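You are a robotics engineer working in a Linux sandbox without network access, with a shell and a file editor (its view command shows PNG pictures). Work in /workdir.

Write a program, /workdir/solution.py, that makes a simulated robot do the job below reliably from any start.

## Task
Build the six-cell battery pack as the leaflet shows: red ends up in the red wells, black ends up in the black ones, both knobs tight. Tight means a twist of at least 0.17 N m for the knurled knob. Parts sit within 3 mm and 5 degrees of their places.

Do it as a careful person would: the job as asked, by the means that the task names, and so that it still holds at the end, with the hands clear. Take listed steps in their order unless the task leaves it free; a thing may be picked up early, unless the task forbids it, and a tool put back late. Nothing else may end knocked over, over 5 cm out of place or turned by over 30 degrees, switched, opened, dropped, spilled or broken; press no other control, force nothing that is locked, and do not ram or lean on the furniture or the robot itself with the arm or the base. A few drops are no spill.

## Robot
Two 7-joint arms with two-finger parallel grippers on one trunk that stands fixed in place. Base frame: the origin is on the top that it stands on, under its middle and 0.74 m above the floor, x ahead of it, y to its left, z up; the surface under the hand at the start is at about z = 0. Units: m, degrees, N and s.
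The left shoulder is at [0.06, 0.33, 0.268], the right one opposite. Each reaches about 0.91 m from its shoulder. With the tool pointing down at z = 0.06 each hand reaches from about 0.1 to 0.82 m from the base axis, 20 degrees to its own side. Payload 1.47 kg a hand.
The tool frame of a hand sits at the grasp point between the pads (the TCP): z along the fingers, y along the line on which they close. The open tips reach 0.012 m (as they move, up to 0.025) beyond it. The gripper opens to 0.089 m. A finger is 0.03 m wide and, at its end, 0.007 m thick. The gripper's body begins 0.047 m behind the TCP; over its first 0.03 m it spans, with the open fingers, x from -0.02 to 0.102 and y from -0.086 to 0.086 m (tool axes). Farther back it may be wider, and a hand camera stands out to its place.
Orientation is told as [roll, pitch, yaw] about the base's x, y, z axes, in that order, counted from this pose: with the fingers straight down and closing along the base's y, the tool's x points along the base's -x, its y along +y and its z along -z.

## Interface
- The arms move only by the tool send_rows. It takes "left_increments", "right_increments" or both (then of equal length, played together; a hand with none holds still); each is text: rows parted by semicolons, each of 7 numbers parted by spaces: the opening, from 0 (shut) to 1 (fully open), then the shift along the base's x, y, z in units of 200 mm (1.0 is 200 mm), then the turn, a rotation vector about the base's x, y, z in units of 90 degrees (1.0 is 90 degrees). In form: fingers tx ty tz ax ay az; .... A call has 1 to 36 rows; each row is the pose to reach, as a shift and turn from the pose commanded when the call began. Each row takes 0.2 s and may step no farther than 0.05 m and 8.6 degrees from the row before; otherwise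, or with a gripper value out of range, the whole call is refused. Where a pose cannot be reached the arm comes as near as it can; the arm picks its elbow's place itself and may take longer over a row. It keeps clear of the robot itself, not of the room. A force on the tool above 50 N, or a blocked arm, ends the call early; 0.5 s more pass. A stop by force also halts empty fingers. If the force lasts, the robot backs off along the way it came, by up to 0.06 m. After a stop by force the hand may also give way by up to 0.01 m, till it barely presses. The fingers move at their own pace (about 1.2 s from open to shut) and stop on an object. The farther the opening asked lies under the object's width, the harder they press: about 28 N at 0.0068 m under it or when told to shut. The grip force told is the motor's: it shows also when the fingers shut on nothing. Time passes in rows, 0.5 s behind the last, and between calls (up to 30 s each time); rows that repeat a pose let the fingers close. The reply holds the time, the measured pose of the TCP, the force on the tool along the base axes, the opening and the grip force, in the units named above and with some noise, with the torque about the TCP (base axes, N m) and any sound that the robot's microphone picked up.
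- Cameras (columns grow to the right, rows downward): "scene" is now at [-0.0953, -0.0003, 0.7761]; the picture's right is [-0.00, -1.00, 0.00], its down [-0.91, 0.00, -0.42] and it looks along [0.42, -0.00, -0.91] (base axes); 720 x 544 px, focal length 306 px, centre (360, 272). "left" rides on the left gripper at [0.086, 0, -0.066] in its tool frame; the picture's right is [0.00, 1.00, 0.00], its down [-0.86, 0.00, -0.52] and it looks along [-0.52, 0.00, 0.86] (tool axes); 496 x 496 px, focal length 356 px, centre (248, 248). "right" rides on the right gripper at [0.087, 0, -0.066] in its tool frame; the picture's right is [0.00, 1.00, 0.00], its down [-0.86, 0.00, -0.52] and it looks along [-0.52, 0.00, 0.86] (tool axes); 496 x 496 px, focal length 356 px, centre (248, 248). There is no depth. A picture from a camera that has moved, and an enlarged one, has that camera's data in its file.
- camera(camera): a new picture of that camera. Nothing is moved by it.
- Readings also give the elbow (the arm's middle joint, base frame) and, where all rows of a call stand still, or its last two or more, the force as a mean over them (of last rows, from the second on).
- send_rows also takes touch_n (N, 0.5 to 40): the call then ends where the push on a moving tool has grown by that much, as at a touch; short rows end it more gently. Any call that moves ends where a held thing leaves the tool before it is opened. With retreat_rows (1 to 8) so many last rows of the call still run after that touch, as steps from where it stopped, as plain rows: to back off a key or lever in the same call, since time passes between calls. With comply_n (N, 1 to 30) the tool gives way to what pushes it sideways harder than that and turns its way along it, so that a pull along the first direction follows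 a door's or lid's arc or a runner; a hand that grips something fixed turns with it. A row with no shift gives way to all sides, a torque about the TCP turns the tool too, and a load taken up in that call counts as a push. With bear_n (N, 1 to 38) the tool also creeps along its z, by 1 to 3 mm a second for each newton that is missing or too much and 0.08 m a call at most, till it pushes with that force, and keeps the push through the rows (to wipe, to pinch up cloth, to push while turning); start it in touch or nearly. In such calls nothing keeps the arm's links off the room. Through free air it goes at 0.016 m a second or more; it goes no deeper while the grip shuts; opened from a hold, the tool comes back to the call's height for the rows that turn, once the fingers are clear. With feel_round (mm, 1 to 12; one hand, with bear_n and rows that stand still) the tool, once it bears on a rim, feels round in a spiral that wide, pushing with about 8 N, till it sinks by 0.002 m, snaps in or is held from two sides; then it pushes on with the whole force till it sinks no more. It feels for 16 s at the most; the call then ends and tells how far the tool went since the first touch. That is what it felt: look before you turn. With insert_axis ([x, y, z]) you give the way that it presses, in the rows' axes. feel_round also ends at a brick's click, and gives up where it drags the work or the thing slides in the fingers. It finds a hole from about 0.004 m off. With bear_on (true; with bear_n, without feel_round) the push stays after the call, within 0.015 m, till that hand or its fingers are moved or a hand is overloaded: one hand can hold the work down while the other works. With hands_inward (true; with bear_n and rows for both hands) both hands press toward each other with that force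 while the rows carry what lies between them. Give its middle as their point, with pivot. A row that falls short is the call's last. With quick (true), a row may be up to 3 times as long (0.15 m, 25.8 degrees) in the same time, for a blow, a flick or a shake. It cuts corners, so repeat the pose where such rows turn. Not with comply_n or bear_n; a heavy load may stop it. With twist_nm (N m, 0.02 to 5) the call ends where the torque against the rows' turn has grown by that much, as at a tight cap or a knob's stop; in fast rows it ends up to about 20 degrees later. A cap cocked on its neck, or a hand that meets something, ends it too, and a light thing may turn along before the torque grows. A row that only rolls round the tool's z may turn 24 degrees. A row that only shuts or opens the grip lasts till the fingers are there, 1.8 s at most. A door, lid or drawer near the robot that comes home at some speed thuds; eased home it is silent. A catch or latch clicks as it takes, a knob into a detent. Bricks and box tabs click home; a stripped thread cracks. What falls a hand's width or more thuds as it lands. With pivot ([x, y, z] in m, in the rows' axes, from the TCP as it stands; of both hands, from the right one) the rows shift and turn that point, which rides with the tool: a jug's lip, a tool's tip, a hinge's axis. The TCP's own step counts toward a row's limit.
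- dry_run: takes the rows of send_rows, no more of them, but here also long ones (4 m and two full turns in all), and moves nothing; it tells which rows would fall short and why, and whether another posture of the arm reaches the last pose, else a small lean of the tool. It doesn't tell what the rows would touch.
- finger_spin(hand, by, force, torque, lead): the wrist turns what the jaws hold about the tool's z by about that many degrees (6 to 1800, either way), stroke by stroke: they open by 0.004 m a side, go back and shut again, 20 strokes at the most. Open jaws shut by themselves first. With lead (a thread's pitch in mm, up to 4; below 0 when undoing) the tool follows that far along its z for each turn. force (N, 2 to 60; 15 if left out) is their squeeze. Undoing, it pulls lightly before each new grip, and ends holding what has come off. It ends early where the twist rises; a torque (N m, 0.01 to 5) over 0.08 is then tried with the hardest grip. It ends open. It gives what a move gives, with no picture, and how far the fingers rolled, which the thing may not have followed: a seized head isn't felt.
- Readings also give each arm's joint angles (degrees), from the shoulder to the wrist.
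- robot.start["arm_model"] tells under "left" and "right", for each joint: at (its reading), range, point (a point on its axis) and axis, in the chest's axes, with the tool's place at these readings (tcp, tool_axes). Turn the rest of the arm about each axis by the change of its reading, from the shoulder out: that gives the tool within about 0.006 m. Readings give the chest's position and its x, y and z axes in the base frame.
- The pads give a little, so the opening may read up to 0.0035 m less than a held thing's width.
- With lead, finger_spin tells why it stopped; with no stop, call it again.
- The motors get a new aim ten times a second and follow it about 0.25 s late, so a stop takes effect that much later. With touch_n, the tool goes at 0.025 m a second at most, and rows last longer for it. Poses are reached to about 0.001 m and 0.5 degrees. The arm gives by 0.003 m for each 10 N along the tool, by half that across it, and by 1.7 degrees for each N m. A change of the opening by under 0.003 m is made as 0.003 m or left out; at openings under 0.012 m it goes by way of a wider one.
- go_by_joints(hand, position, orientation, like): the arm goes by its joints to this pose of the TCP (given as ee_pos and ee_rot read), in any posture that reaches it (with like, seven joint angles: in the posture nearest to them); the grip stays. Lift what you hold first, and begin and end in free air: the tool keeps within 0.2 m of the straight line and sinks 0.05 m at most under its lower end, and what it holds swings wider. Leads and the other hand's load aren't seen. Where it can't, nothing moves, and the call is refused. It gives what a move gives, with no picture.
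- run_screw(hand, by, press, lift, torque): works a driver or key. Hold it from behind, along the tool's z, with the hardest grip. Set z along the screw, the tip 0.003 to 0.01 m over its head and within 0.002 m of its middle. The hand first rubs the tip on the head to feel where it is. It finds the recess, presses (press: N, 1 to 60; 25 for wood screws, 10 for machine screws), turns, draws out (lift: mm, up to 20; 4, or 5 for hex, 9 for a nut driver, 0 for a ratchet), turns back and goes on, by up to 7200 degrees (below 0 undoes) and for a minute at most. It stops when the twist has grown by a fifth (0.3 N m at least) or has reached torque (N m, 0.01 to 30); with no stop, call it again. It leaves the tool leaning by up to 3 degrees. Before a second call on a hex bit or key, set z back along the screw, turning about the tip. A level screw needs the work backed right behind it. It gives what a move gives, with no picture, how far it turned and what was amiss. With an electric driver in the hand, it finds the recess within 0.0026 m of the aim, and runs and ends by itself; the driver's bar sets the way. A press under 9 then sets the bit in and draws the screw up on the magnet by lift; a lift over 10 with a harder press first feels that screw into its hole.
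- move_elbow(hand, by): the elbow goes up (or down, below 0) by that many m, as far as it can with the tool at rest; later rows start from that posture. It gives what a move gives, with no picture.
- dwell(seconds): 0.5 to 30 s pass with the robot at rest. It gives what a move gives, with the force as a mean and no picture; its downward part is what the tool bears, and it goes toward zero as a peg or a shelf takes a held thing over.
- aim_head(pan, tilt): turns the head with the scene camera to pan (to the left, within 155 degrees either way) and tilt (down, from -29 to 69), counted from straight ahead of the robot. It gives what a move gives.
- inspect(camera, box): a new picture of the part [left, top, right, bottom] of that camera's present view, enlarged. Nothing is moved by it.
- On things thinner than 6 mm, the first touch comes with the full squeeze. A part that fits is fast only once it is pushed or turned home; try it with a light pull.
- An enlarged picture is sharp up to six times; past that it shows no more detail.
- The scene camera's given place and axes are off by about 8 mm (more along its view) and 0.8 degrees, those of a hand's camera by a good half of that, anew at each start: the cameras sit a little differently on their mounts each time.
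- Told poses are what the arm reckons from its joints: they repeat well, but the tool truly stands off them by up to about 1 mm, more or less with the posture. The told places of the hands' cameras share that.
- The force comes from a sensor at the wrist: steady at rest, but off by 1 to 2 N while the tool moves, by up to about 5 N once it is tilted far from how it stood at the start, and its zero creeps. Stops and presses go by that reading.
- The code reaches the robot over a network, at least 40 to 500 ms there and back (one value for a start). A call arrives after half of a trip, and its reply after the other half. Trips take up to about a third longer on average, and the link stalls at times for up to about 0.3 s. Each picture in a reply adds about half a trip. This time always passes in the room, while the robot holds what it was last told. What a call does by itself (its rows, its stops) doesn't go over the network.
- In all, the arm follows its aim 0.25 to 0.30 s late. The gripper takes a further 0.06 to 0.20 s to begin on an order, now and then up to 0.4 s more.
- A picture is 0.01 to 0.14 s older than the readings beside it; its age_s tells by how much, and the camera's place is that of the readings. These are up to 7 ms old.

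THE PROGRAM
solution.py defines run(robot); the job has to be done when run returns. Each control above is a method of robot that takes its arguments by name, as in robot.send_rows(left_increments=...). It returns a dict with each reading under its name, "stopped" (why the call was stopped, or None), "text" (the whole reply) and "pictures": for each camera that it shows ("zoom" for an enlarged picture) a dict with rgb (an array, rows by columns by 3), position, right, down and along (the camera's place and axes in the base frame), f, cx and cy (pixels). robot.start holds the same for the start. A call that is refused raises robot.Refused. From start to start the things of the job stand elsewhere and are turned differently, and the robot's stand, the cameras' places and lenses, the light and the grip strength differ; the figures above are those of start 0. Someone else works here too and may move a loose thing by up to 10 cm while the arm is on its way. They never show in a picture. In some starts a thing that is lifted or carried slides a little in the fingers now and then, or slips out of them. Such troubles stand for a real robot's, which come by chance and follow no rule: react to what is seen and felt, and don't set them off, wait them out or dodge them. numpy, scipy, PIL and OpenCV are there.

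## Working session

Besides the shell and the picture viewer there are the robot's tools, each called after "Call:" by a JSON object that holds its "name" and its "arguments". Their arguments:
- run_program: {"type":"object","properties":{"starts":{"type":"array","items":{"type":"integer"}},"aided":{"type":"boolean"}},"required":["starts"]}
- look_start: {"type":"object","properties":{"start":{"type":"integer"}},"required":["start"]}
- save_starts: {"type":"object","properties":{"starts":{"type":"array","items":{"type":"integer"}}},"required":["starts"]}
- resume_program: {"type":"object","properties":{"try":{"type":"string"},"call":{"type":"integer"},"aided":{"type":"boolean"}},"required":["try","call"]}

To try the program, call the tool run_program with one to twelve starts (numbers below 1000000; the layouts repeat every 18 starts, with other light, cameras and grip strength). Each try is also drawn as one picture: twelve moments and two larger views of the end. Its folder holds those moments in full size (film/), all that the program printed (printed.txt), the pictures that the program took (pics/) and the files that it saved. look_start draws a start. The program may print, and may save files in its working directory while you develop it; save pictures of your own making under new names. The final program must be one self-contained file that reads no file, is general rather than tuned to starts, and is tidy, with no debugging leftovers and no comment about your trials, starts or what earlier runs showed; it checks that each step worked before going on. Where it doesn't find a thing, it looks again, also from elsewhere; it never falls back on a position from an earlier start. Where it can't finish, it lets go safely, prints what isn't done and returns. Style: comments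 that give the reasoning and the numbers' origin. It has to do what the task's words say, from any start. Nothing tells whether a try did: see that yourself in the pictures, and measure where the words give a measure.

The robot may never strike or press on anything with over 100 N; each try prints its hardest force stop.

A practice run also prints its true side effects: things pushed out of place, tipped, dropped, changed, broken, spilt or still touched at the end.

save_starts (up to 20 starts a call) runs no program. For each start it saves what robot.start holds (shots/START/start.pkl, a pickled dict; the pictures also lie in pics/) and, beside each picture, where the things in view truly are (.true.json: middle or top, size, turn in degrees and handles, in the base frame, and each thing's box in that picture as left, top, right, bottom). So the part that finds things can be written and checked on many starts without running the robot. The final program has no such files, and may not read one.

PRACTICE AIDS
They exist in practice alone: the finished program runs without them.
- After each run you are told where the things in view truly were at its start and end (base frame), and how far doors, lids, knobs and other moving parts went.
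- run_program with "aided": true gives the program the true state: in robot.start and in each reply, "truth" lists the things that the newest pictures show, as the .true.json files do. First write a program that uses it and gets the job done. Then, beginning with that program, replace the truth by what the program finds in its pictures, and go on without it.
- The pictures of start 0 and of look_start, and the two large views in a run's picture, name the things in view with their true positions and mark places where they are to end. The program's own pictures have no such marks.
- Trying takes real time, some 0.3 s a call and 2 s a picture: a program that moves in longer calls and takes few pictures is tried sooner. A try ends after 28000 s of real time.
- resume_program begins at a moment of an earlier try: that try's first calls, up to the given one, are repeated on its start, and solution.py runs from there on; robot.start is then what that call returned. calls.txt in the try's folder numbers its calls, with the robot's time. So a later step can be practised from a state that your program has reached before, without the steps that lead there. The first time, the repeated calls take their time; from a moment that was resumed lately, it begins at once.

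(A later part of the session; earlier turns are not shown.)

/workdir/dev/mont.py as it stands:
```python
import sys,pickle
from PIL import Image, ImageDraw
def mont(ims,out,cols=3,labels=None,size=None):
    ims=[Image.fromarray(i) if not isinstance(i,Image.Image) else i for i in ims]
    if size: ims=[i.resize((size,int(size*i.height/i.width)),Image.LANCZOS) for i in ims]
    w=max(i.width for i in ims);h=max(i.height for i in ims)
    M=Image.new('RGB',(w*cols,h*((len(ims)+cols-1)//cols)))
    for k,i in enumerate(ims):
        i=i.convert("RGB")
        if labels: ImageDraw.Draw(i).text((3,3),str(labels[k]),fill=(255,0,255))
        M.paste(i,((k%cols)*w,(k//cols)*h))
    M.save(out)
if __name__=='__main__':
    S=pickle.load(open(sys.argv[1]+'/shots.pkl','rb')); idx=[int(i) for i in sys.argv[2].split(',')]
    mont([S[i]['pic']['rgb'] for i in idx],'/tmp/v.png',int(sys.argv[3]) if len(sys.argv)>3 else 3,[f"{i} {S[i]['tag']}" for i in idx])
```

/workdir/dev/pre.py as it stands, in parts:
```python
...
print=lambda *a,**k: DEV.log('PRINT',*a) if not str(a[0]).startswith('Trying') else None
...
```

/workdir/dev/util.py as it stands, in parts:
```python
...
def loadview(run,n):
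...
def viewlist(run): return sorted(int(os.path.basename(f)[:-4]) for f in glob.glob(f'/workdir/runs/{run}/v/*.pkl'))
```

```bash
cd /workdir; awk '$1>127 && $1<440' runs/023_start72/log.txt | grep -vE "rummage|send_rows x(1[0-2]|[5-9]) +\(|view scene" | sed 's/ q \[.*//' | cut -c1-150 | grep -vE " [lr] send_rows x[1-4] +\(.* op 88" | head -150
```

```text
 127.8     .79 l send_rows x3  (259.1 46.6 116.6|y-117.5 t179.6) op 21.2 g 28 F [ 0.1 -0.2 -0.7] M [2. 2. 1.]
 127.8 miss [0.2 0.5] d[ 0.5  0.8 25.2] r[-0.2  0.2  0.1]
 134.0     .80 l send_rows x30 {'touch_n': 3} (259.2 46.3 91.7|y-117.5 t179.6) op 21.2 g 28 F [0.7 0.  0.3] M [ 1.  9. -1.]
 134.0 peck (0, 0, 0) short 0 left 0.3 d[  0.1  -0.3 -24.9] r[0. 0. 0.]
 135.6     .81 l send_rows x3  (259.2 46.3 91.6|y-117.5 t179.6) op 25.9 g 0 F [ 0.7 -0.1  0. ] M [1. 8. 0.]
 137.5     .83 view left
 137.5 confirm d[-0.2 -0.   0.1] r[ 0.1 -0.2 -0.1] 0.74
 137.5 DONE the cell in well 1 (-25.0 -12.7 13.1|y59.9 t0.2)
 140.3     .85 view left
 144.5     .88 view left
 144.5 examined cell (139.1 167.6 11.2|y-91.8 t90.4) 0.90 was (139.4 168.4 10.3|y-91.6 t89.9)
 144.5 STAGE cell l c20.7 w21 gap6 at[-0. -0. 36.] lean+59/+0 yaw-1 -> (311 120 t0) lean-30/+0 yaw-40
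 153.8     .92 l send_rows x4 {'touch_n': 5} (108.1 168.5 58.5|y-1.2 t119.9) op 32.8 g 0 F [0.8 0.8 1. ] M [ -6.  17. -11.]
 153.8     .93 view left
 153.8 confirm d[-0.5 -1.1 -0.2] r[-0.  0.  0.] 0.81
 154.8     .94 l send_rows x2  (106.6 167.4 58.6|y-1.3 t119.8) op 32.8 g 0 F [0.7 1.1 0.8] M [ -8.  14. -15.]
 157.6     .95 l send_rows x11 {'touch_n': 3.5} (106.8 167.5 29.8|y-1.2 t119.8) op 32.8 g 0 F [0.5 0.9 0.9] M [ -7.  12. -12.]
 159.4     .96 l send_rows x3  (106.8 167.5 29.8|y-1.2 t119.8) op 21.2 g 28 F [0.4 1.  0.9] M [ -7.  13. -13.]
 160.9     .98 view left
 160.9 held d[-0.3  0.2  0.1] r[-0.2 -0.5  0.1] 0.92 | loose d[-0.5  0.2  0.2] r[-0.2 -0.7  0.1] 0.91
 167.9     .101 l move_elbow x1 {'hand': 'left', 'by': 0.3} (325.6 107.8 160.4|y-39.9 t150.5) op 21.2 g 28 F [ 0.1 -0.3 -1.5] M [ 7.  5. -1.]
 171.3     .102 l send_rows x4 {'touch_n': 5} (325.4 108.9 93.4|y-40.1 t150.0) op 21.2 g 28 F [ 0.  -0.2 -1.2] M [ 4.  1. -1.]
 171.3     .103 view left
 171.3 held d[-0.2 -0.   0.1] r[-0.1 -0.4  0.1] 0.79 | loose d[-0.3 -0.   0.2] r[-0.1 -0.5  0.1] 0.78
 172.4     .104 l send_rows x2  (325.9 108.2 93.8|y-40.0 t150.8) op 21.2 g 28 F [ 0.2 -0.5 -1.3] M [ 8.  4. -1.]
 176.5     .105 l send_rows x22 {'touch_n': 2.5} (326.5 107.2 79.6|y-40.0 t150.7) op 21.2 g 28 F [-0.2 -0.1 -0.7] M [ 6.  3. -1.]
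 176.5 set down at d[ 0.9 -1.2  0.6] r[-0.1  0.1  0.2]
 178.1     .106 l send_rows x3  (326.5 107.2 79.6|y-40.0 t150.7) op 30.8 g 0 F [-0.1 -0.2 -0.8] M [6. 3. 0.]
 181.6     .108 l move_elbow x1 {'hand': 'left', 'by': 0.3} (326.1 108.3 122.6|y-40.0 t150.7) op 30.8 g 0 F [ 0.1 -0.4 -0.4] M [ 6.  3. -1.]
 185.8     .110 l move_elbow x1 {'hand': 'left', 'by': 0.3} (314.5 445.5 217.4|y6.1 t166.6) op 88.7 g 0 F [ 0.2 -0.3 -0.4] M [5. 3. 0.]
 192.2     .112 l go_by_joints x1 {'hand': 'left', 'position': [0.27986799520528016, 0.729923973599041, 0.3], 'orientation': [0.0, 0.0, -135.0], 'like
 198.2     .115 view left
 199.7     .116 l move_elbow x1 {'hand': 'left', 'by': 0.3} (277.7 100.9 159.0|y30.0 t179.9) op 88.7 g 0 F [-0.3 -0.1 -0.2] M [ 2. -5.  0.]
 207.4     .119 l go_by_joints x1 {'hand': 'left', 'position': [0.27986799520528016, 0.729923973599041, 0.3], 'orientation': [0.0, 0.0, -135.0], 'like
 213.4     .122 view left
 213.4 examined cell (311.2 119.2 47.4|y1.0 t0.0) 0.80 was (312.0 119.4 47.7|y-119.8 t0.1)
 213.4 DIRECT cell l c2.7 w21 gap6 at[ 0.  0. 40.] lean+0/+0 yaw-90 -> (283 20 t0) lean+0/+0 yaw-60
 216.4     .125 l send_rows x3  (311.5 119.3 119.3|y-89.8 t179.8) op 32.4 g 0 F [ 0.4 -0.3  0. ] M [4. 5. 0.]
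 217.3     .126 l send_rows x2 {'touch_n': 5} (311.2 119.5 118.5|y-89.8 t179.8) op 32.4 g 0 F [ 0.7 -0.1  0.1] M [ 1. 10.  1.]
 217.3     .127 view left
 217.3 confirm d[-0.1 -0.4 -0.1] r[ 0. -0. -0.] 0.79
 220.4     .128 l send_rows x12 {'touch_n': 3.5} (310.9 119.8 87.6|y-89.8 t179.8) op 32.4 g 0 F [ 0.1 -0.1  0.2] M [2. 1. 0.]
 221.4     .129 l send_rows x2  (311.3 118.8 86.5|y-89.8 t179.8) op 32.4 g 0 F [ 0.4  0.2 -0.1] M [-3.  6.  0.]
 223.2     .130 l send_rows x3  (311.3 118.8 86.5|y-89.8 t179.8) op 21.2 g 28 F [0.4 0.3 0. ] M [-4.  5.  0.]
 224.7     .132 view left
 224.7 held d[0.3 0.1 0.2] r[-0.3 -0.3  0. ] 0.89 | loose d[0.1 0.1 0.5] r[-0.3 -0.2  0. ] 0.89
 227.4     .134 view left
 227.4 held d[-0.  0.  0.] r[-0.1  0.1 -0. ] 0.80 | loose d[-0.1  0.   0.1] r[-0.1  0.1 -0. ] 0.80
 228.6     .135 l send_rows x2  (283.8 21.9 165.5|y-61.1 t179.7) op 21.2 g 28 F [ 0.2  0.1 -0.7] M [-3.  2.  0.]
 229.5     .136 l send_rows x2  (284.0 21.1 165.3|y-61.1 t179.7) op 21.2 g 27 F [ 0.2  0.  -0.5] M [0. 2. 0.]
 232.7     .137 l send_rows x13 {'touch_n': 3.5} (284.0 21.2 120.7|y-61.1 t179.7) op 21.2 g 28 F [ 0.5 -0.4 -0.6] M [6. 6. 1.]
 232.7     .138 view left
 232.7 held d[0.1 0.  0. ] r[-0.   0.2 -0. ] 0.57 | loose d[0.  0.  0.1] r[-0.   0.3 -0. ] 0.57
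 232.7     .139 view left
 232.7 carrier d[-0.1 -0.2 -0. ] r[ 0. -0. -0.] 0.92
 234.1     .140 l send_rows x3  (283.2 20.8 115.2|y-61.1 t179.7) op 21.2 g 28 F [ 0.2 -0.1 -0.3] M [2. 3. 0.]
 234.1 miss [-0.2  0.1] d[ 0.   0.1 24.8] r[ 0.   0.2 -0.1]
 240.1     .141 l send_rows x29 {'touch_n': 3} (283.3 20.6 90.8|y-61.1 t179.7) op 21.2 g 28 F [-0.1  0.   0.5] M [1. 3. 0.]
 240.1 peck (0, 0, 0) short 0 left 0.4 d[  0.1  -0.2 -24.4] r[0. 0. 0.]
 241.5     .142 l send_rows x3  (283.3 20.6 90.8|y-61.1 t179.7) op 25.9 g 0 F [ 0.1 -0.1 -0.1] M [-1.  3.  0.]
 243.4     .144 view left
 243.4 confirm d[-0.2 -0.3  1.7] r[ 0.9 -0.1 -0.1] 0.72
 243.4 DONE the cell in well 4 (0.3 12.3 14.7|y119.9 t0.9)
 244.7     .145 l move_elbow x1 {'hand': 'left', 'by': 0.3} (283.0 20.8 121.9|y-61.2 t179.7) op 25.9 g 0 F [0.  0.2 0.2] M [-4. -1.  0.]
 245.5     .146 l move_elbow x1 {'hand': 'left', 'by': 0.3} (283.1 20.7 122.0|y-61.2 t179.7) op 25.9 g 0 F [0.1 0.2 0.2] M [-3.  0.  0.]
 254.0     .150 l go_by_joints x1 {'hand': 'left', 'position': [0.27986799520528016, 0.729923973599041, 0.3], 'orientation': [0.0, 0.0, -135.0], 'like
 261.9     .154 view left
 267.0     .157 view left
 267.0 examined cell (144.0 77.2 10.9|y-92.7 t90.2) 0.90 was (144.1 77.8 10.6|y-92.7 t90.3)
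 270.3     .158 l move_elbow x1 {'hand': 'left', 'by': 0.3} (203.4 78.4 160.4|y-0.2 t179.8) op 88.7 g 0 F [0.3 0.  0. ] M [-1.  4.  0.]
 279.1     .162 l go_by_joints x1 {'hand': 'left', 'position': [0.27986799520528016, 0.729923973599041, 0.3], 'orientation': [0.0, 0.0, -135.0], 'like
 279.1     .164 dry left hand would fall short: row 20, 21, 22, 23, 24, 25, 26 (row 20: the arm would meet the other arm; short by 0.006 m and 5.0 deg
 279.1 STAGE cell l c6.8 w21 gap6 at[-0.  0. 21.] lean+0/+0 yaw177 -> (351 -119 t89) lean+0/+0 yaw-44
 296.2     .170 l send_rows x4 {'touch_n': 5} (143.4 76.8 57.2|y177.5 t179.6) op 33.1 g 0 F [ 0.2  0.1 -0.2] M [-1.  2.  0.]
 296.2     .171 view left
 296.2 confirm d[-0.6 -0.3 -0.3] r[ 0.   0.3 -0. ] 0.81
 298.9     .172 l send_rows x10 {'touch_n': 3.5} (143.5 76.4 31.2|y177.5 t179.5) op 33.1 g 0 F [ 0.  -0.2 -0.2] M [ 3. -1.  0.]
 300.7     .173 l send_rows x3  (143.5 76.4 31.2|y177.5 t179.5) op 20.9 g 28 F [ 0.1 -0.2 -0. ] M [ 0. -1.  0.]
 302.2     .175 view left
 302.2 held d[-0.1  0.1  0.2] r[-0.   0.2  0. ] 0.94 | loose d[-0.3  0.1  0.4] r[-0.   0.1  0. ] 0.94
 309.2     .178 l send_rows x1  (351.1 -118.0 125.7|y-44.1 t179.7) op 20.9 g 28 F [ 0.2 -0.1 -0.5] M [0. 3. 0.]
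 312.7     .179 l send_rows x4 {'touch_n': 5} (350.9 -119.8 57.3|y-44.1 t179.8) op 20.9 g 28 F [ 0.2  0.  -0.7] M [-1.  2.  0.]
 312.7     .180 view left
 312.7 held d[-0.1 -0.   0.1] r[-0. -0. -0.] 0.96 | loose d[-0.2 -0.   0.2] r[ 0.  -0.1 -0. ] 0.96
 317.0     .181 l send_rows x22 {'touch_n': 2.5} (351.2 -119.5 43.0|y-44.0 t179.7) op 20.9 g 28 F [ 0.  -0.5  0.4] M [ 0. -7.  0.]
 317.0 set down at d[ 0.   0.  -0.2] r[-0.1 -0.1  0.2]
 318.4     .182 l send_rows x3  (351.2 -119.6 43.0|y-44.0 t179.7) op 30.8 g 0 F [-0.1 -0.2  0.4] M [ 3. -4.  0.]
 330.1     .187 l go_by_joints x1 {'hand': 'left', 'position': [0.27986799520528016, 0.729923973599041, 0.3], 'orientation': [0.0, 0.0, -135.0], 'like
 335.7     .190 view right
 340.8     .193 view right
 340.8 examined cell (351.3 -119.4 23.1|y46.1 t90.2) 0.90 was (351.1 -119.4 22.3|y46.0 t89.8)
 343.4     .194 r move_elbow x1 {'hand': 'right', 'by': 0.3} (396.9 -146.9 160.6|y-29.9 t179.7) op 88.7 g 0 F [ 0.  -0.3 -0.4] M [6. 1. 1.]
 344.6     .195 r move_elbow x1 {'hand': 'right', 'by': 0.3} (396.8 -147.0 160.6|y-29.9 t179.7) op 88.7 g 0 F [ 0.  -0.3 -0.4] M [6. 0. 0.]
 351.5     .198 r go_by_joints x1 {'hand': 'right', 'position': [0.2801319951947202, -0.730075973600961, 0.3], 'orientation': [0.0, 0.0, 135.0], 'like
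 351.5 STAGE cell r c9.1 w21 gap6 at[-0.  0. 23.] lean-19/+0 yaw-44 -> (351 -179 t0) lean+70/+0 yaw-94
 360.3     .203 r send_rows x3 {'touch_n': 5} (357.4 -124.5 71.9|y-43.9 t159.8) op 32.8 g 0 F [ 0.  -0.2 -0.6] M [7. 2. 0.]
 360.3     .204 view right
 360.3 confirm d[ 0.4 -0.8 -0.3] r[0.1 0.1 0. ] 0.94
 361.4     .205 r send_rows x2  (357.8 -125.8 73.2|y-44.0 t159.8) op 32.8 g 0 F [ 0.  -0.2 -0.5] M [ 7.  3. -1.]
 364.2     .206 r send_rows x11 {'touch_n': 3.5} (357.2 -126.0 45.5|y-43.9 t159.8) op 32.8 g 0 F [ 0.1 -0.1 -0.4] M [5. 3. 0.]
 365.1     .207 r send_rows x2  (357.4 -125.9 44.7|y-43.9 t159.8) op 32.8 g 0 F [ 0.2 -0.1 -0.5] M [6. 5. 0.]
 366.9     .208 r send_rows x3  (357.4 -125.9 44.7|y-43.9 t159.8) op 20.9 g 28 F [ 0.3  0.  -0.4] M [6. 6. 1.]
 368.5     .210 view right
 368.5 held d[-0.  -0.   0.1] r[ 0.  -0.   0.1] 0.90 | loose d[-0.1 -0.   0.2] r[ 0.  -0.1  0.1] 0.91
 372.7     .212 r move_elbow x1 {'hand': 'right', 'by': 0.3} (354.8 -142.9 136.8|y-66.0 t147.7) op 20.9 g 28 F [ 0.4 -0.5 -1.2] M [ 3.  6. -2.]
 373.6     .213 r move_elbow x1 {'hand': 'right', 'by': 0.3} (354.7 -142.8 136.8|y-66.0 t147.7) op 20.9 g 28 F [ 0.4 -0.3 -1.2] M [ 1.  7. -1.]
 379.2     .215 r send_rows x4 {'touch_n': 5} (352.5 -158.3 70.5|y-93.9 t109.8) op 20.9 g 28 F [ 0.7 -0.8 -0.9] M [ 2.  6. -6.]
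 379.2     .216 view right
 379.2 held d[ 0. -0. -0.] r[0. 0. 0.] 0.87 | loose d[-0.1 -0.   0.2] r[ 0.  -0.1  0. ] 0.87
 380.3     .217 r send_rows x2  (353.4 -157.4 69.7|y-93.9 t109.8) op 20.9 g 28 F [ 0.7 -0.7 -0.9] M [ 2.  6. -6.]
 384.1     .218 r send_rows x22 {'touch_n': 2.5} (353.4 -157.0 57.2|y-93.9 t109.8) op 20.9 g 28 F [ 0.6 -0.8  0. ] M [ 1.  7. -8.]
 384.1 set down at d[0.5 0.5 2.2] r[-0.   0.2 -0.2]
 385.6     .219 r send_rows x3  (353.4 -157.1 57.2|y-93.9 t109.8) op 30.8 g 0 F [ 0.7 -0.8 -0.3] M [-1.  7. -8.]
 392.8     .223 view right
 397.9     .226 view right
 397.9 examined cell (351.8 -177.8 46.5|y-32.3 t0.0) 0.84 was (351.6 -179.0 49.3|y-30.2 t0.2)
 397.9 DIRECT cell r c5.4 w21 gap6 at[ 0.  0. 46.] lean+0/+0 yaw45 -> (258 -4 t0) lean+0/+0 yaw122
 400.6     .229 r send_rows x4  (351.5 -177.7 118.7|y45.4 t179.7) op 32.8 g 0 F [ 0.2 -0.4 -0.5] M [8. 4. 0.]
 401.5     .230 r send_rows x2 {'touch_n': 5} (351.3 -177.1 116.9|y44.6 t179.5) op 32.8 g 0 F [ 0.2 -0.2 -0.4] M [5. 4. 1.]
 401.5     .231 view right
 401.5 confirm d[0.5 0.3 0.1] r[-0.   0.   0.2] 0.91
 402.6     .232 r send_rows x2  (352.9 -177.7 117.0|y45.2 t179.7) op 32.8 g 0 F [ 0.1 -0.2 -0.4] M [5. 2. 1.]
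 405.2     .233 r send_rows x10 {'touch_n': 3.5} (352.6 -177.8 91.9|y45.1 t179.6) op 32.8 g 0 F [ 0.1 -0.2 -0.5] M [5. 2. 1.]
 406.1     .234 r send_rows x2  (352.7 -177.6 93.2|y45.1 t179.7) op 32.8 g 0 F [-0.1 -0.2 -0.7] M [4. 0. 1.]
 407.9     .235 r send_rows x3  (353.3 -177.4 93.1|y45.1 t179.8) op 21.2 g 28 F [-0.  -0.4 -0.6] M [3. 1. 0.]
 409.5     .237 view right
 409.5 held d[ 0.  -0.3 -0.2] r[ 0.5 -0.1 -0. ] 0.96 | loose d[ 0.5 -0.3 -0.8] r[ 0.5 -0.4 -0. ] 0.96
 416.3     .240 r send_rows x3 {'touch_n': 5} (258.7 -3.7 179.1|y122.1 t179.8) op 20.9 g 28 F [ 0.1 -0.3 -1.4] M [5. 2. 1.]
 416.3     .241 view right
 416.3 held d[ 0.1 -0.  -0.2] r[ 0.2 -0.1  0. ] 0.96 | loose d[ 0.4 -0.  -0.6] r[ 0.2 -0.3  0. ] 0.96
 417.4     .242 r send_rows x2  (257.6 -4.4 173.8|y122.1 t179.0) op 20.9 g 28 F [ 0.  -0.2 -1.2] M [5. 1. 1.]
 420.6     .243 r send_rows x13 {'touch_n': 3.5} (257.9 -4.4 126.7|y122.1 t179.0) op 20.9 g 28 F [ 0.3 -0.3 -1.2] M [6. 5. 0.]
 420.6     .244 view right
 420.6 held d[ 0.2 -0.  -0.1] r[0.1 0.2 0. ] 0.75 | loose d[ 0.4 -0.  -0.4] r[ 0.1  0.2 -0. ] 0.76
 420.6     .245 view right
 420.6 carrier d[1.9 0.7 0.1] r[ 0.   0.  -0.3] 0.37
 422.0     .246 r send_rows x3  (258.7 -4.6 122.9|y122.1 t178.9) op 20.9 g 27 F [ 0.9  0.3 -0.3] M [ 7. -9.  0.]
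 422.0 miss [0.7 0.1] d[ 0.6 -0.3 25.9] r[ 0.3 -0.1 -0.2]
 425.2     .247 r send_rows x15 {'touch_n': 3} (258.5 -4.2 111.4|y122.1 t179.0) op 20.9 g 28 F [ 0.5  0.6 -1.5] M [14.  8.  0.]
 425.2 peck (0, 0, 0) short 12 left 14.4 d[ -0.2   0.4 -11.5] r[-0.   0.2  0. ]
 426.6     .248 r send_rows x3  (258.6 -4.2 112.4|y122.1 t179.0) op 25.9 g 0 F [ 0.3 -0.1 -0.8] M [6. 3. 1.]
 428.2     .250 view right
 428.2 confirm d[ 0.3  0.2 -2.3] r[-0.  -0.5 -0.1] 0.05
 430.1     .252 view right
 435.2     .255 view right
 435.2 examined cell (261.6 -4.4 55.4|y2.7 t8.2) 0.69 was (258.6 -4.4 51.0|y45.0 t0.0)
 435.2 DIRECT cell r c6.8 w21 gap6 at[ 0.  0. 49.] lean-2/-7 yaw74 -> (258 -4 t0) lean+0/+0 yaw86
```

```bash
cd /workdir; cat dev/util.py; cat dev/show.py; cat src/50_hand.py
```

```text
import glob,pickle,sys,time,json,os
sys.path.insert(0,'/workdir/dev')
from mont import mont
from scipy.optimize import least_squares
for _f in sorted(glob.glob('/workdir/src/*.py')):
    exec(compile(open(_f).read(),_f,'exec'))
np.set_printoptions(precision=3,suppress=True,linewidth=160)
def toolpose(r,h): return pose(Rotation.from_euler('xyz',r[h+'_ee_rot'],degrees=True).as_matrix()@DOWN,r[h+'_ee_pos'])
def draw(view,items,up=1,crop=None,found=True,reach=4):
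    im=cv2.resize(view.rgb.astype(np.uint8),None,fx=up,fy=up,interpolation=cv2.INTER_CUBIC)
    for shape,T in items:
        p,n,q,w=edges(shape,T,view,reach,4)
        uv=view.project(apply(T,p))
        for a,b,ww in zip(uv,q,w):
            good=ww>0 and np.linalg.norm(a-b)<1.5
            x,y=((a+0.5)*up-0.5).round().astype(int)
            im[max(y,0):y+1+(up>1),max(x,0):x+1+(up>1)]=(0,255,0) if good else (255,0,255)
    return im
def dimfit(make,x0,scale,views,rounds,verbose=True):
    """make(x)->list of (shape,T,view index list, mount). Free fit of any numbers."""
    x=np.array(x0,float); scale=np.array(scale,float)
    for reach in rounds:
        sets=[]
        for j,(shape,T,vi,mount) in enumerate(make(x)):
            for i in vi:
                v=views[i]; v.pose=v.told@mount
                p,n,q,w=edges(shape,T,v,reach,5)
                _,_,own=outline(shape,T,v,5)
                # express each point as a mix of two piece points
                idx=[]
                for pt,k in zip(p,own):
                    P=shape[k].points; uv=v.project(apply(T,P)) 
                    idx.append(k)
                A=np.zeros((len(p),2),int);Bf=np.zeros(len(p)); off=np.cumsum([0]+[len(s.points) for s in shape])
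                for k in set(own):
                    P=shape[k].points; a=cv2.convexHull(v.project(apply(T,P)).astype(np.float32),returnPoints=False)[:,0]; b=np.roll(a,-1)
                    m=own==k; d=P[b]-P[a]; t=np.clip(((p[m][:,None]-P[a])*d).sum(2)/((d*d).sum(1)+1e-18),0,1)
                    e=np.linalg.norm(P[a]+t[...,None]*d-p[m][:,None],axis=2).argmin(1)
                    A[m]=np.c_[a[e],b[e]]+off[k]; Bf[m]=t[np.arange(len(e)),e]
                g=w>0; sets.append((j,i,A[g],Bf[g],n[g],q[g],w[g],own[g],len(p)))
        xs=x.copy()
        def res(z,split=False):
            x=xs+z*scale; M=make(x); out=[]
            PP=[np.vstack([s.points for s in m[0]]) for m in M]
            for j,i,A,Bf,n,q,w,own,_ in sets:
                v=views[i]; v.pose=v.told@M[j][3]
                P=PP[j][A[:,0]]*(1-Bf[:,None])+PP[j][A[:,1]]*Bf[:,None]
                out.append(((q-v.project(apply(M[j][1],P)))*n).sum(1)*np.sqrt(w))
            if split: return out
            return np.concatenate(out+[(x-x0)/scale*0.3])
        r=least_squares(res,np.zeros(len(x)),loss='cauchy',f_scale=max(0.4,reach/6),max_nfev=8,diff_step=None,x_scale=1.0,jac=lambda z:np.array([(res(z+e*1e-3)-r0)/1e-3 for r0 in [res(z)] for e in np.eye(len(z))]).T)
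        x=xs+r.x*scale
    out=res(r.x,True)
    if verbose: print("med res",np.round(np.percentile([np.median(np.abs(o)) for o in out if len(o)],[10,50,90,100]),2),"found",np.round(np.percentile([len(o)/max(1,s[-1]) for o,s in zip(out,sets)],[0,50]),2))
    return x
def step6(v): return nudged(np.eye(4),np.r_[np.array(v[:3])*MM,np.radians(v[3:6])])
class _Q:
    def __getattr__(s,k): return lambda *a,**k: None
    def P(s,T): return '(%.1f %.1f %.1f|y%.1f t%.1f)'%(*T[:3,3]*1e3,heading(T[:3,0]),angle(T[:3,2],Z))
DEV=_Q()
KIND={k.name:k for k in (CELL,GRID,BRIDGE,COVER,KNOB)}
TRUE={'round cell':CELL,'cell grid':GRID,'contact bridge':BRIDGE,'pack cover':COVER,'knurled knob':KNOB}
def loadview(run,n):
    d=pickle.load(open(glob.glob(f'/workdir/runs/{run}/v/{n}.pkl')[0],'rb')); v=View.__new__(View)
    v.rgb=cv2.imdecode(d['png'],1).astype(np.float32); v.size=np.array(v.rgb.shape[1::-1])
    for k in ('told','pose','tool','f','centre','cam','truth','opening'): setattr(v,k,d[k])
    v.load=d.get('load'); v.held=[]; v.blockers=[]; v.fingers=[] if v.cam=='scene' else [(p,v.tool,0.8*MM) for p in finger_shape(v.opening)]
    v.n=n; v.world=None; v.white=d.get('white')
    if d['world']:
        w=World(d['world']['board'],[np.array([.06,.33,.268]),np.array([.06,-.33,.268])]); w.carrier=d['world']['carrier']
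        w.loose=[Part(KIND[k],T) for k,T in d['world']['loose']]; w.built=[Part(KIND[k],T) for k,T in d['world']['built']]; v.world=w
    return v
def viewlist(run): return sorted(int(os.path.basename(f)[:-4]) for f in glob.glob(f'/workdir/runs/{run}/v/*.pkl'))
from util import *
run=sys.argv[1]; ns=[int(i) for i in sys.argv[2].split(',')]
mont([loadview(run,n).rgb.astype(np.uint8) for n in ns],'/tmp/v.png',int(sys.argv[3]) if len(sys.argv)>3 else 3,ns,int(sys.argv[4]) if len(sys.argv)>4 else None)
# ---------------------------------------------------------------- driving the robot

CRUISE = 0.16  # TCP height at which the finger tips pass 10 mm over the finished pack


class Trouble(Exception):
    """A step did not work; the job goes on from a fresh look."""


class OutOfReach(Trouble):
    """An arm did not get to a pose from the posture that it was in."""


def zoom_box(view, point, span):
    """A box in the view round a point, `span` metres across there (pictures are sharp up to six times)."""
    aspect = view.size / view.size.min()
    half = np.clip(view.per_mm(point) * span / MM, view.size.min() / 6, view.size.min()) * aspect / 2
    middle = np.clip(view.project(point) + 0.5, half, view.size - half)
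    return [int(round(v)) for v in (*(middle - half), *(middle + half))]


class Hand:
    """One arm. Its poses are counted as its camera tells them, so that what it sees and where it goes agree."""

    def __init__(self, robot, side, readings):
        self.robot, self.side, self.readings = robot, side, readings
        start = robot.start
        axes = Rotation.from_matrix(np.array(start["chest axes"]).T).as_matrix()
        self.chain = Chain(start["arm_model"][side], pose(axes, start["chest position"]))
        self.out = np.sign(self.chain.shoulder[1])  # +1 for the left arm
        self.mount, self.bias, self.white = np.eye(4), np.zeros(3), np.zeros(2)
        self.asked = OPEN
        self.load = None  # a Part whose pose is in the tool's axes
        self.width = 0.0  # of the load, between the pads
        self.missed = []  # poses that the arm turned out not to reach
        self.wide = View(start["pictures"][side])
        self.note_offset(self.wide)
        # Out to the side with the upper arm plumb: it hides nothing from the head and leaves the other arm room.
        self.rest = pose(upright(45 * self.out), self.chain.shoulder * [1, 1, 0] + [0.22, 0.4 * self.out, 0.3])

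    def read(self, name):
        return self.readings[f"{self.side}_{name}"]

    def read_pose(self):
        return pose(Rotation.from_euler("xyz", self.read("ee_rot"), degrees=True).as_matrix() @ DOWN,
                    self.read("ee_pos"))

    def note_offset(self, view):
        view.tool = view.told @ inv(CAMERA)
        read = self.read_pose()
        self.offset = np.concatenate([view.tool[:3, 3] - read[:3, 3], rotvec(view.tool[:3, :3] @ read[:3, :3].T)])

    @property
    def pose(self):
        return nudged(self.read_pose(), self.offset)

    @property
    def opening(self):
        return self.read("opening")

    @property
    def force(self):
        return np.array(self.readings.get(f"{self.side}_mean force", self.read("ft_force")), float)

    def holds(self):
        """Whether the part that was taken is still between the pads, which give by up to 3.5 mm."""
        return self.load is not None and self.opening > self.width - 4.5 * MM

    def call(self, control, **arguments):
        try:
            reply = getattr(self.robot, control)(**arguments)
        except self.robot.Refused as refusal:
            raise Trouble(f"{control} was refused: {refusal}") from refusal
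        if f"{self.side}_ee_pos" in reply:
            self.readings.update(reply)
        DEV.call(self, control, arguments, reply)  # DEV
        return reply

    def rows(self, poses):
        """The arm takes its aims in whole millimetres and half degrees, so whole steps of these land nearest."""
        now, last, rows = self.pose, np.zeros(3), []
        for T in poses:
            spin = np.degrees(rotvec(T[:3, :3] @ now[:3, :3].T))
            last = min((spin, spin - 360 * unit(spin)), key=lambda v: np.linalg.norm(v - last))
            rows.append((self.asked / OPEN, *np.round((T[:3, 3] - now[:3, 3]) / MM) / 200, *np.round(2 * last) / 180))
        return {f"{self.side}_increments": ";".join(" ".join(f"{v:.6f}" for v in row) for row in rows)}

    def play(self, poses, **options):
        """Goes through the poses, a row each; returns why the move stopped early, or None."""
        poses = list(poses)
        while poses:
            # A row is a turn from the call's start; past half a circle that is a poor way to tell a lean.
            now = self.pose
            n = next((i for i, T in enumerate(poses[:36]) if apart(T, now)[1] > 170), 36)
            reply = self.call("send_rows", **self.rows(poses[:n]), **options)
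            if any("out of reach" in key for key in reply):
                self.missed.append(poses[-1])
                raise OutOfReach(f"the {self.side} arm fell short of a pose")
            if reply["stopped"]:
                return reply["stopped"]
            poses = poses[n:]
        return None

    def cruise(self, poses, **options):
        """Like play, for long ways: a dozen rows at a time, before which the elbow is put back on top."""
        for first in range(0, len(poses), 12):
            self.raise_elbow()
            stop = self.play(poses[first:first + 12], **options)
            if stop:
                return stop
        return None

    def line(self, goal, speed=0.15, **options):
        """A straight move; rows last 0.2 s and may turn 8.6 degrees."""
        now = self.pose
        step = np.concatenate([goal[:3, 3] - now[:3, 3], rotvec(goal[:3, :3] @ now[:3, :3].T)])
        distance, degrees = apart(goal, now)
        n = int(np.ceil(max(distance / (0.2 * speed), degrees / 7, 1)))
        return self.play([nudged(now, step * k / n) for k in range(1, n + 1)] + [goal], **options)

    def go(self, goal, speed=0.15):
        """A straight move that should meet nothing."""
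        stop = self.line(goal, speed)
        if stop:
            raise Trouble(f"the {self.side} arm was stopped: {stop}")

    def settle(self, goal, point=(0, 0, 0), speed=0.05):
        """Goes to the pose, till that point (tool axes) is as near to its place as the arm's steps allow."""
        for again in range(3):
            now = self.pose
            turned = again < 2 and np.degrees(np.abs(rotvec(goal[:3, :3] @ now[:3, :3].T))).max() > 0.35
            R = (goal if turned else now)[:3, :3]
            aim = pose(R, apply(goal, point) - R @ point)
            if not turned and (np.abs(aim[:3, 3] - now[:3, 3]) < np.array([0.6 + 0.1 * again] * 2 + [1]) * MM).all():
                break
            self.go(aim, speed)

    def shift(self, by, speed=0.04):
        self.go(shifted(self.pose, by), speed)

    def feel(self, by, speed, push=3):
        """A straight move that ends at a touch of so many newtons; returns whether it did."""
        stop = self.line(shifted(self.pose, by), speed, touch_n=push)
        if stop and "as much as was asked" not in stop:
            raise Trouble(f"the {self.side} arm was stopped: {stop}")
        return bool(stop)

    def fingers(self, opening):
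        self.asked = float(np.clip(opening, 0, OPEN))
        self.play([self.pose] * 3)

    @property
    def askew(self):
        """How far the upper arm or the forearm has rolled from the elbow-up posture that the plans count on."""
        return np.abs(self.chain.solve(self.pose)[0][0] - self.read("joint angles"))[[2, 4]].max()

    def raise_elbow(self):
        """The upper arm rolls bit by bit as the wrist winds; past 55 degrees the elbow would soon swing out."""
        limit, before = 55, np.inf
        while limit < abs(self.read("joint angles")[2]) < before - 4:
            limit, before = 30, abs(self.read("joint angles")[2])
            self.call("move_elbow", hand=self.side, by=0.3)

    def go_to_rest(self):
        """Has the arm find its own way to the rest pose, in the elbow-up posture; the hand has to be in free air."""
        self.call("go_by_joints", hand=self.side, position=self.rest[:3, 3].tolist(),
                  orientation=Rotation.from_matrix(self.rest[:3, :3] @ DOWN).as_euler("xyz", degrees=True).tolist(),
                  like=self.chain.solve(self.rest)[0][0].tolist())

    def rise(self, height):
        if self.pose[2, 3] < height:
            self.raise_elbow()
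            self.shift((height - self.pose[2, 3]) * Z, 0.1)

    def reaches(self, poses):
        """Asks the robot whether the arm gets to these poses in turn."""
        return "every row is in reach" in self.call("dry_run", **self.rows(poses))["text"]

    def strain(self, poses, world):
        """A cost for each pose, from nearness to the joints' limits and to things; infinite if it cannot be taken."""
        q, room = self.chain.solve(poses)
        arm = self.chain.forearm(q)
        other_arm = pillar(np.eye(4), self.chain.shoulder * [1, -1, 1] / MM, 90, 0, 700)
        things = [thing for thing in world.solids() if thing not in world.feet] + [other_arm]
        gap = np.min([thing.distance(arm).min(1) for thing in things], 0) - FOREARM
        # The arm chooses its own elbow, which shifts the last joint by some tens of degrees, for better or worse.
        last = (self.chain.range[6, 1] - np.abs(q[:, 6])) / 3
        across = np.maximum(0, -self.out * poses[:, 1, 3])
        misses = alike(poses, self.missed)
        cost = 8 / np.maximum(np.minimum(room, last), 0.6) + 0.01 / (np.abs(gap) + 0.005) + 8 * across + 10 * misses
        return np.where((room > 5) & (gap > 0) & (misses < 2), cost, np.inf), q

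    def look(self, point=None, span=0.1):
        """A picture of the hand's camera, enlarged round the point if one is given."""
        if point is None:
            picture = self.call("camera", camera=self.side)["pictures"][self.side]
        else:
            self.wide.pose = self.pose @ CAMERA @ self.mount
            box = zoom_box(self.wide, point, span)
            picture = self.call("inspect", camera=self.side, box=box)["pictures"]["zoom"]
        view = View(picture, self.mount, self.bias, self.white)
        self.note_offset(view)
        view.fingers = [(piece, view.tool, 0.8 * MM) for piece in finger_shape(self.opening)]
        if self.load:
            view.held = [(piece, view.tool @ self.load.pose, 0.8 * MM) for piece in self.load.kind.shape
                         if piece.planes is not None]
        DEV.view(self.side, view)  # DEV
        return view

    def route(self, start, joints, goal, height):
        """Poses up to that height, across, and down to the goal, winding the wrist the way its joints allow."""
        first, last = self.chain.solve([start, goal])[0]
        first[6] = joints[6] + wrap(first[6] - joints[6])

        def split(R):
            lean = swing(-Z, R[:, 2])
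            return rotvec(lean), heading(-(lean.T @ R)[:, 0])

        by_joints = self.chain.forward(np.linspace(first, last, 24))[0]
        yaws = np.unwrap([split(R)[1] for R in by_joints], period=360)
        (lean0, yaw0), (lean1, yaw1) = split(start[:3, :3]), split(goal[:3, :3])
        winding = yaws[-1] - yaws[0]
        winding += wrap(yaw1 - yaw0 - winding)
        a, b = (np.append(T[:2, 3], max(T[2, 3], height)) for T in (start, goal))
        degrees = np.hypot(winding, np.degrees(np.linalg.norm(lean1 - lean0)))
        # The elbow folds up at about 0.2 m from the shoulder: swing round it rather than cut across.
        hub, shares = self.chain.shoulder[:2], np.linspace(0, 1, 101)
        path = a + (b - a) * shares[:, None]
        radii = np.linalg.norm(path[:, :2] - hub, axis=1, keepdims=True)
        widening = np.linalg.norm(b - a) + degrees / 500
        least = np.minimum(radii[0] + widening * shares, radii[-1] + widening * shares[::-1]).clip(0, 0.28)
        path[:, :2] = hub + unit(path[:, :2] - hub) * np.maximum(radii, least[:, None])
        # Rows of 30 mm and 7 degrees at the most.
        rows = np.append(0, np.cumsum(np.maximum(np.linalg.norm(np.diff(path, axis=0), axis=1) / 0.03, degrees / 700)))
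        across = []
        for f in np.interp(np.linspace(0, rows[-1], int(rows[-1]) + 2)[1:], rows, shares):
            lean = Rotation.from_rotvec(lean0 + (lean1 - lean0) * f).as_matrix()
            across.append(pose(lean @ turn(Z, yaw0 + winding * f) @ DOWN, [np.interp(f, shares, p) for p in path.T]))

        def climb(T, z0, z1):
            steps = int(np.ceil(abs(z1 - z0) / 0.025 - 1e-6))
            return [pose(T[:3, :3], (*T[:2, 3], z)) for z in np.linspace(z0, z1, steps + 1)[1:]]

        # Rows cut corners, so each corner's pose is given twice.
        up, down = climb(start, start[2, 3], a[2]), climb(goal, b[2], goal[2, 3])
        return up + up[-1:], across + across[-1:], down + down[-1:]
```

```bash
cd /workdir/dev; export OMP_NUM_THREADS=1; cat > /tmp/t1.py <<'E'
from util import *
run='023_start72'
for n in viewlist(run):
    if 70<n<262:
        v=loadview(run,n)
        if v.truth:
            c=[t for t in v.truth if 'carrier' in t['name']]
            cells=[t for t in v.truth if 'cell' in t['name'] and 'grid' not in t['name'] and 'carrier' not in t['name']]
            def f(t): return ' '.join(str(np.round(np.array(t[k])*(1000 if k in('middle','top') else 1),1)) for k in t if k in ('middle','top','turn','turn_deg','tilt','turned'))
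            print(n,v.cam,[f(t) for t in c], [f(t) for t in cells if abs(t.get('middle',[0,0,0])[0]-.27)<.04 and abs(t['middle'][1]-.02)<.05])
E
python3 -c "
from util import *
v=loadview('023_start72',245); print(v.truth[:3])"; PYTHONPATH=. python3 /tmp/t1.py; rm -f /tmp/v.png; python3 show.py 023_start72 139,144,154,245,250,255 3
```

```text
[{'name': 'round cell', 'centre': [0.258, -0.006, 0.081], 'size': [0.021, 0.021, 0.07], 'yaw': 62.0, 'tilt': 0, 'foot_top_z': [0.046, 0.116]}, {'name': 'round cell', 'centre': [0.286, 0.02, 0.052], 'size': [0.021, 0.021, 0.07], 'yaw': -79.0, 'tilt': 8, 'foot_top_z': [0.016, 0.089]}, {'name': 'round cell', 'centre': [0.285, 0.165, 0.047], 'size': [0.021, 0.021, 0.07], 'yaw': 10.0, 'tilt': 180, 'foot_top_z': [0.012, 0.082]}]Traceback (most recent call last):
  File "/tmp/t1.py", line 1, in <module>
    from util import *
  File "/workdir/dev/util.py", line 6, in <module>
    exec(compile(open(_f).read(),_f,'exec'))
    ~~~~^^^^^^^^^^^^^^^^^^^^^^^^^^^^^^^^^^^^
  File "/workdir/src/10_geom.py", line 7, in <module>
    import cv2
ModuleNotFoundError: No module named 'cv2'
```

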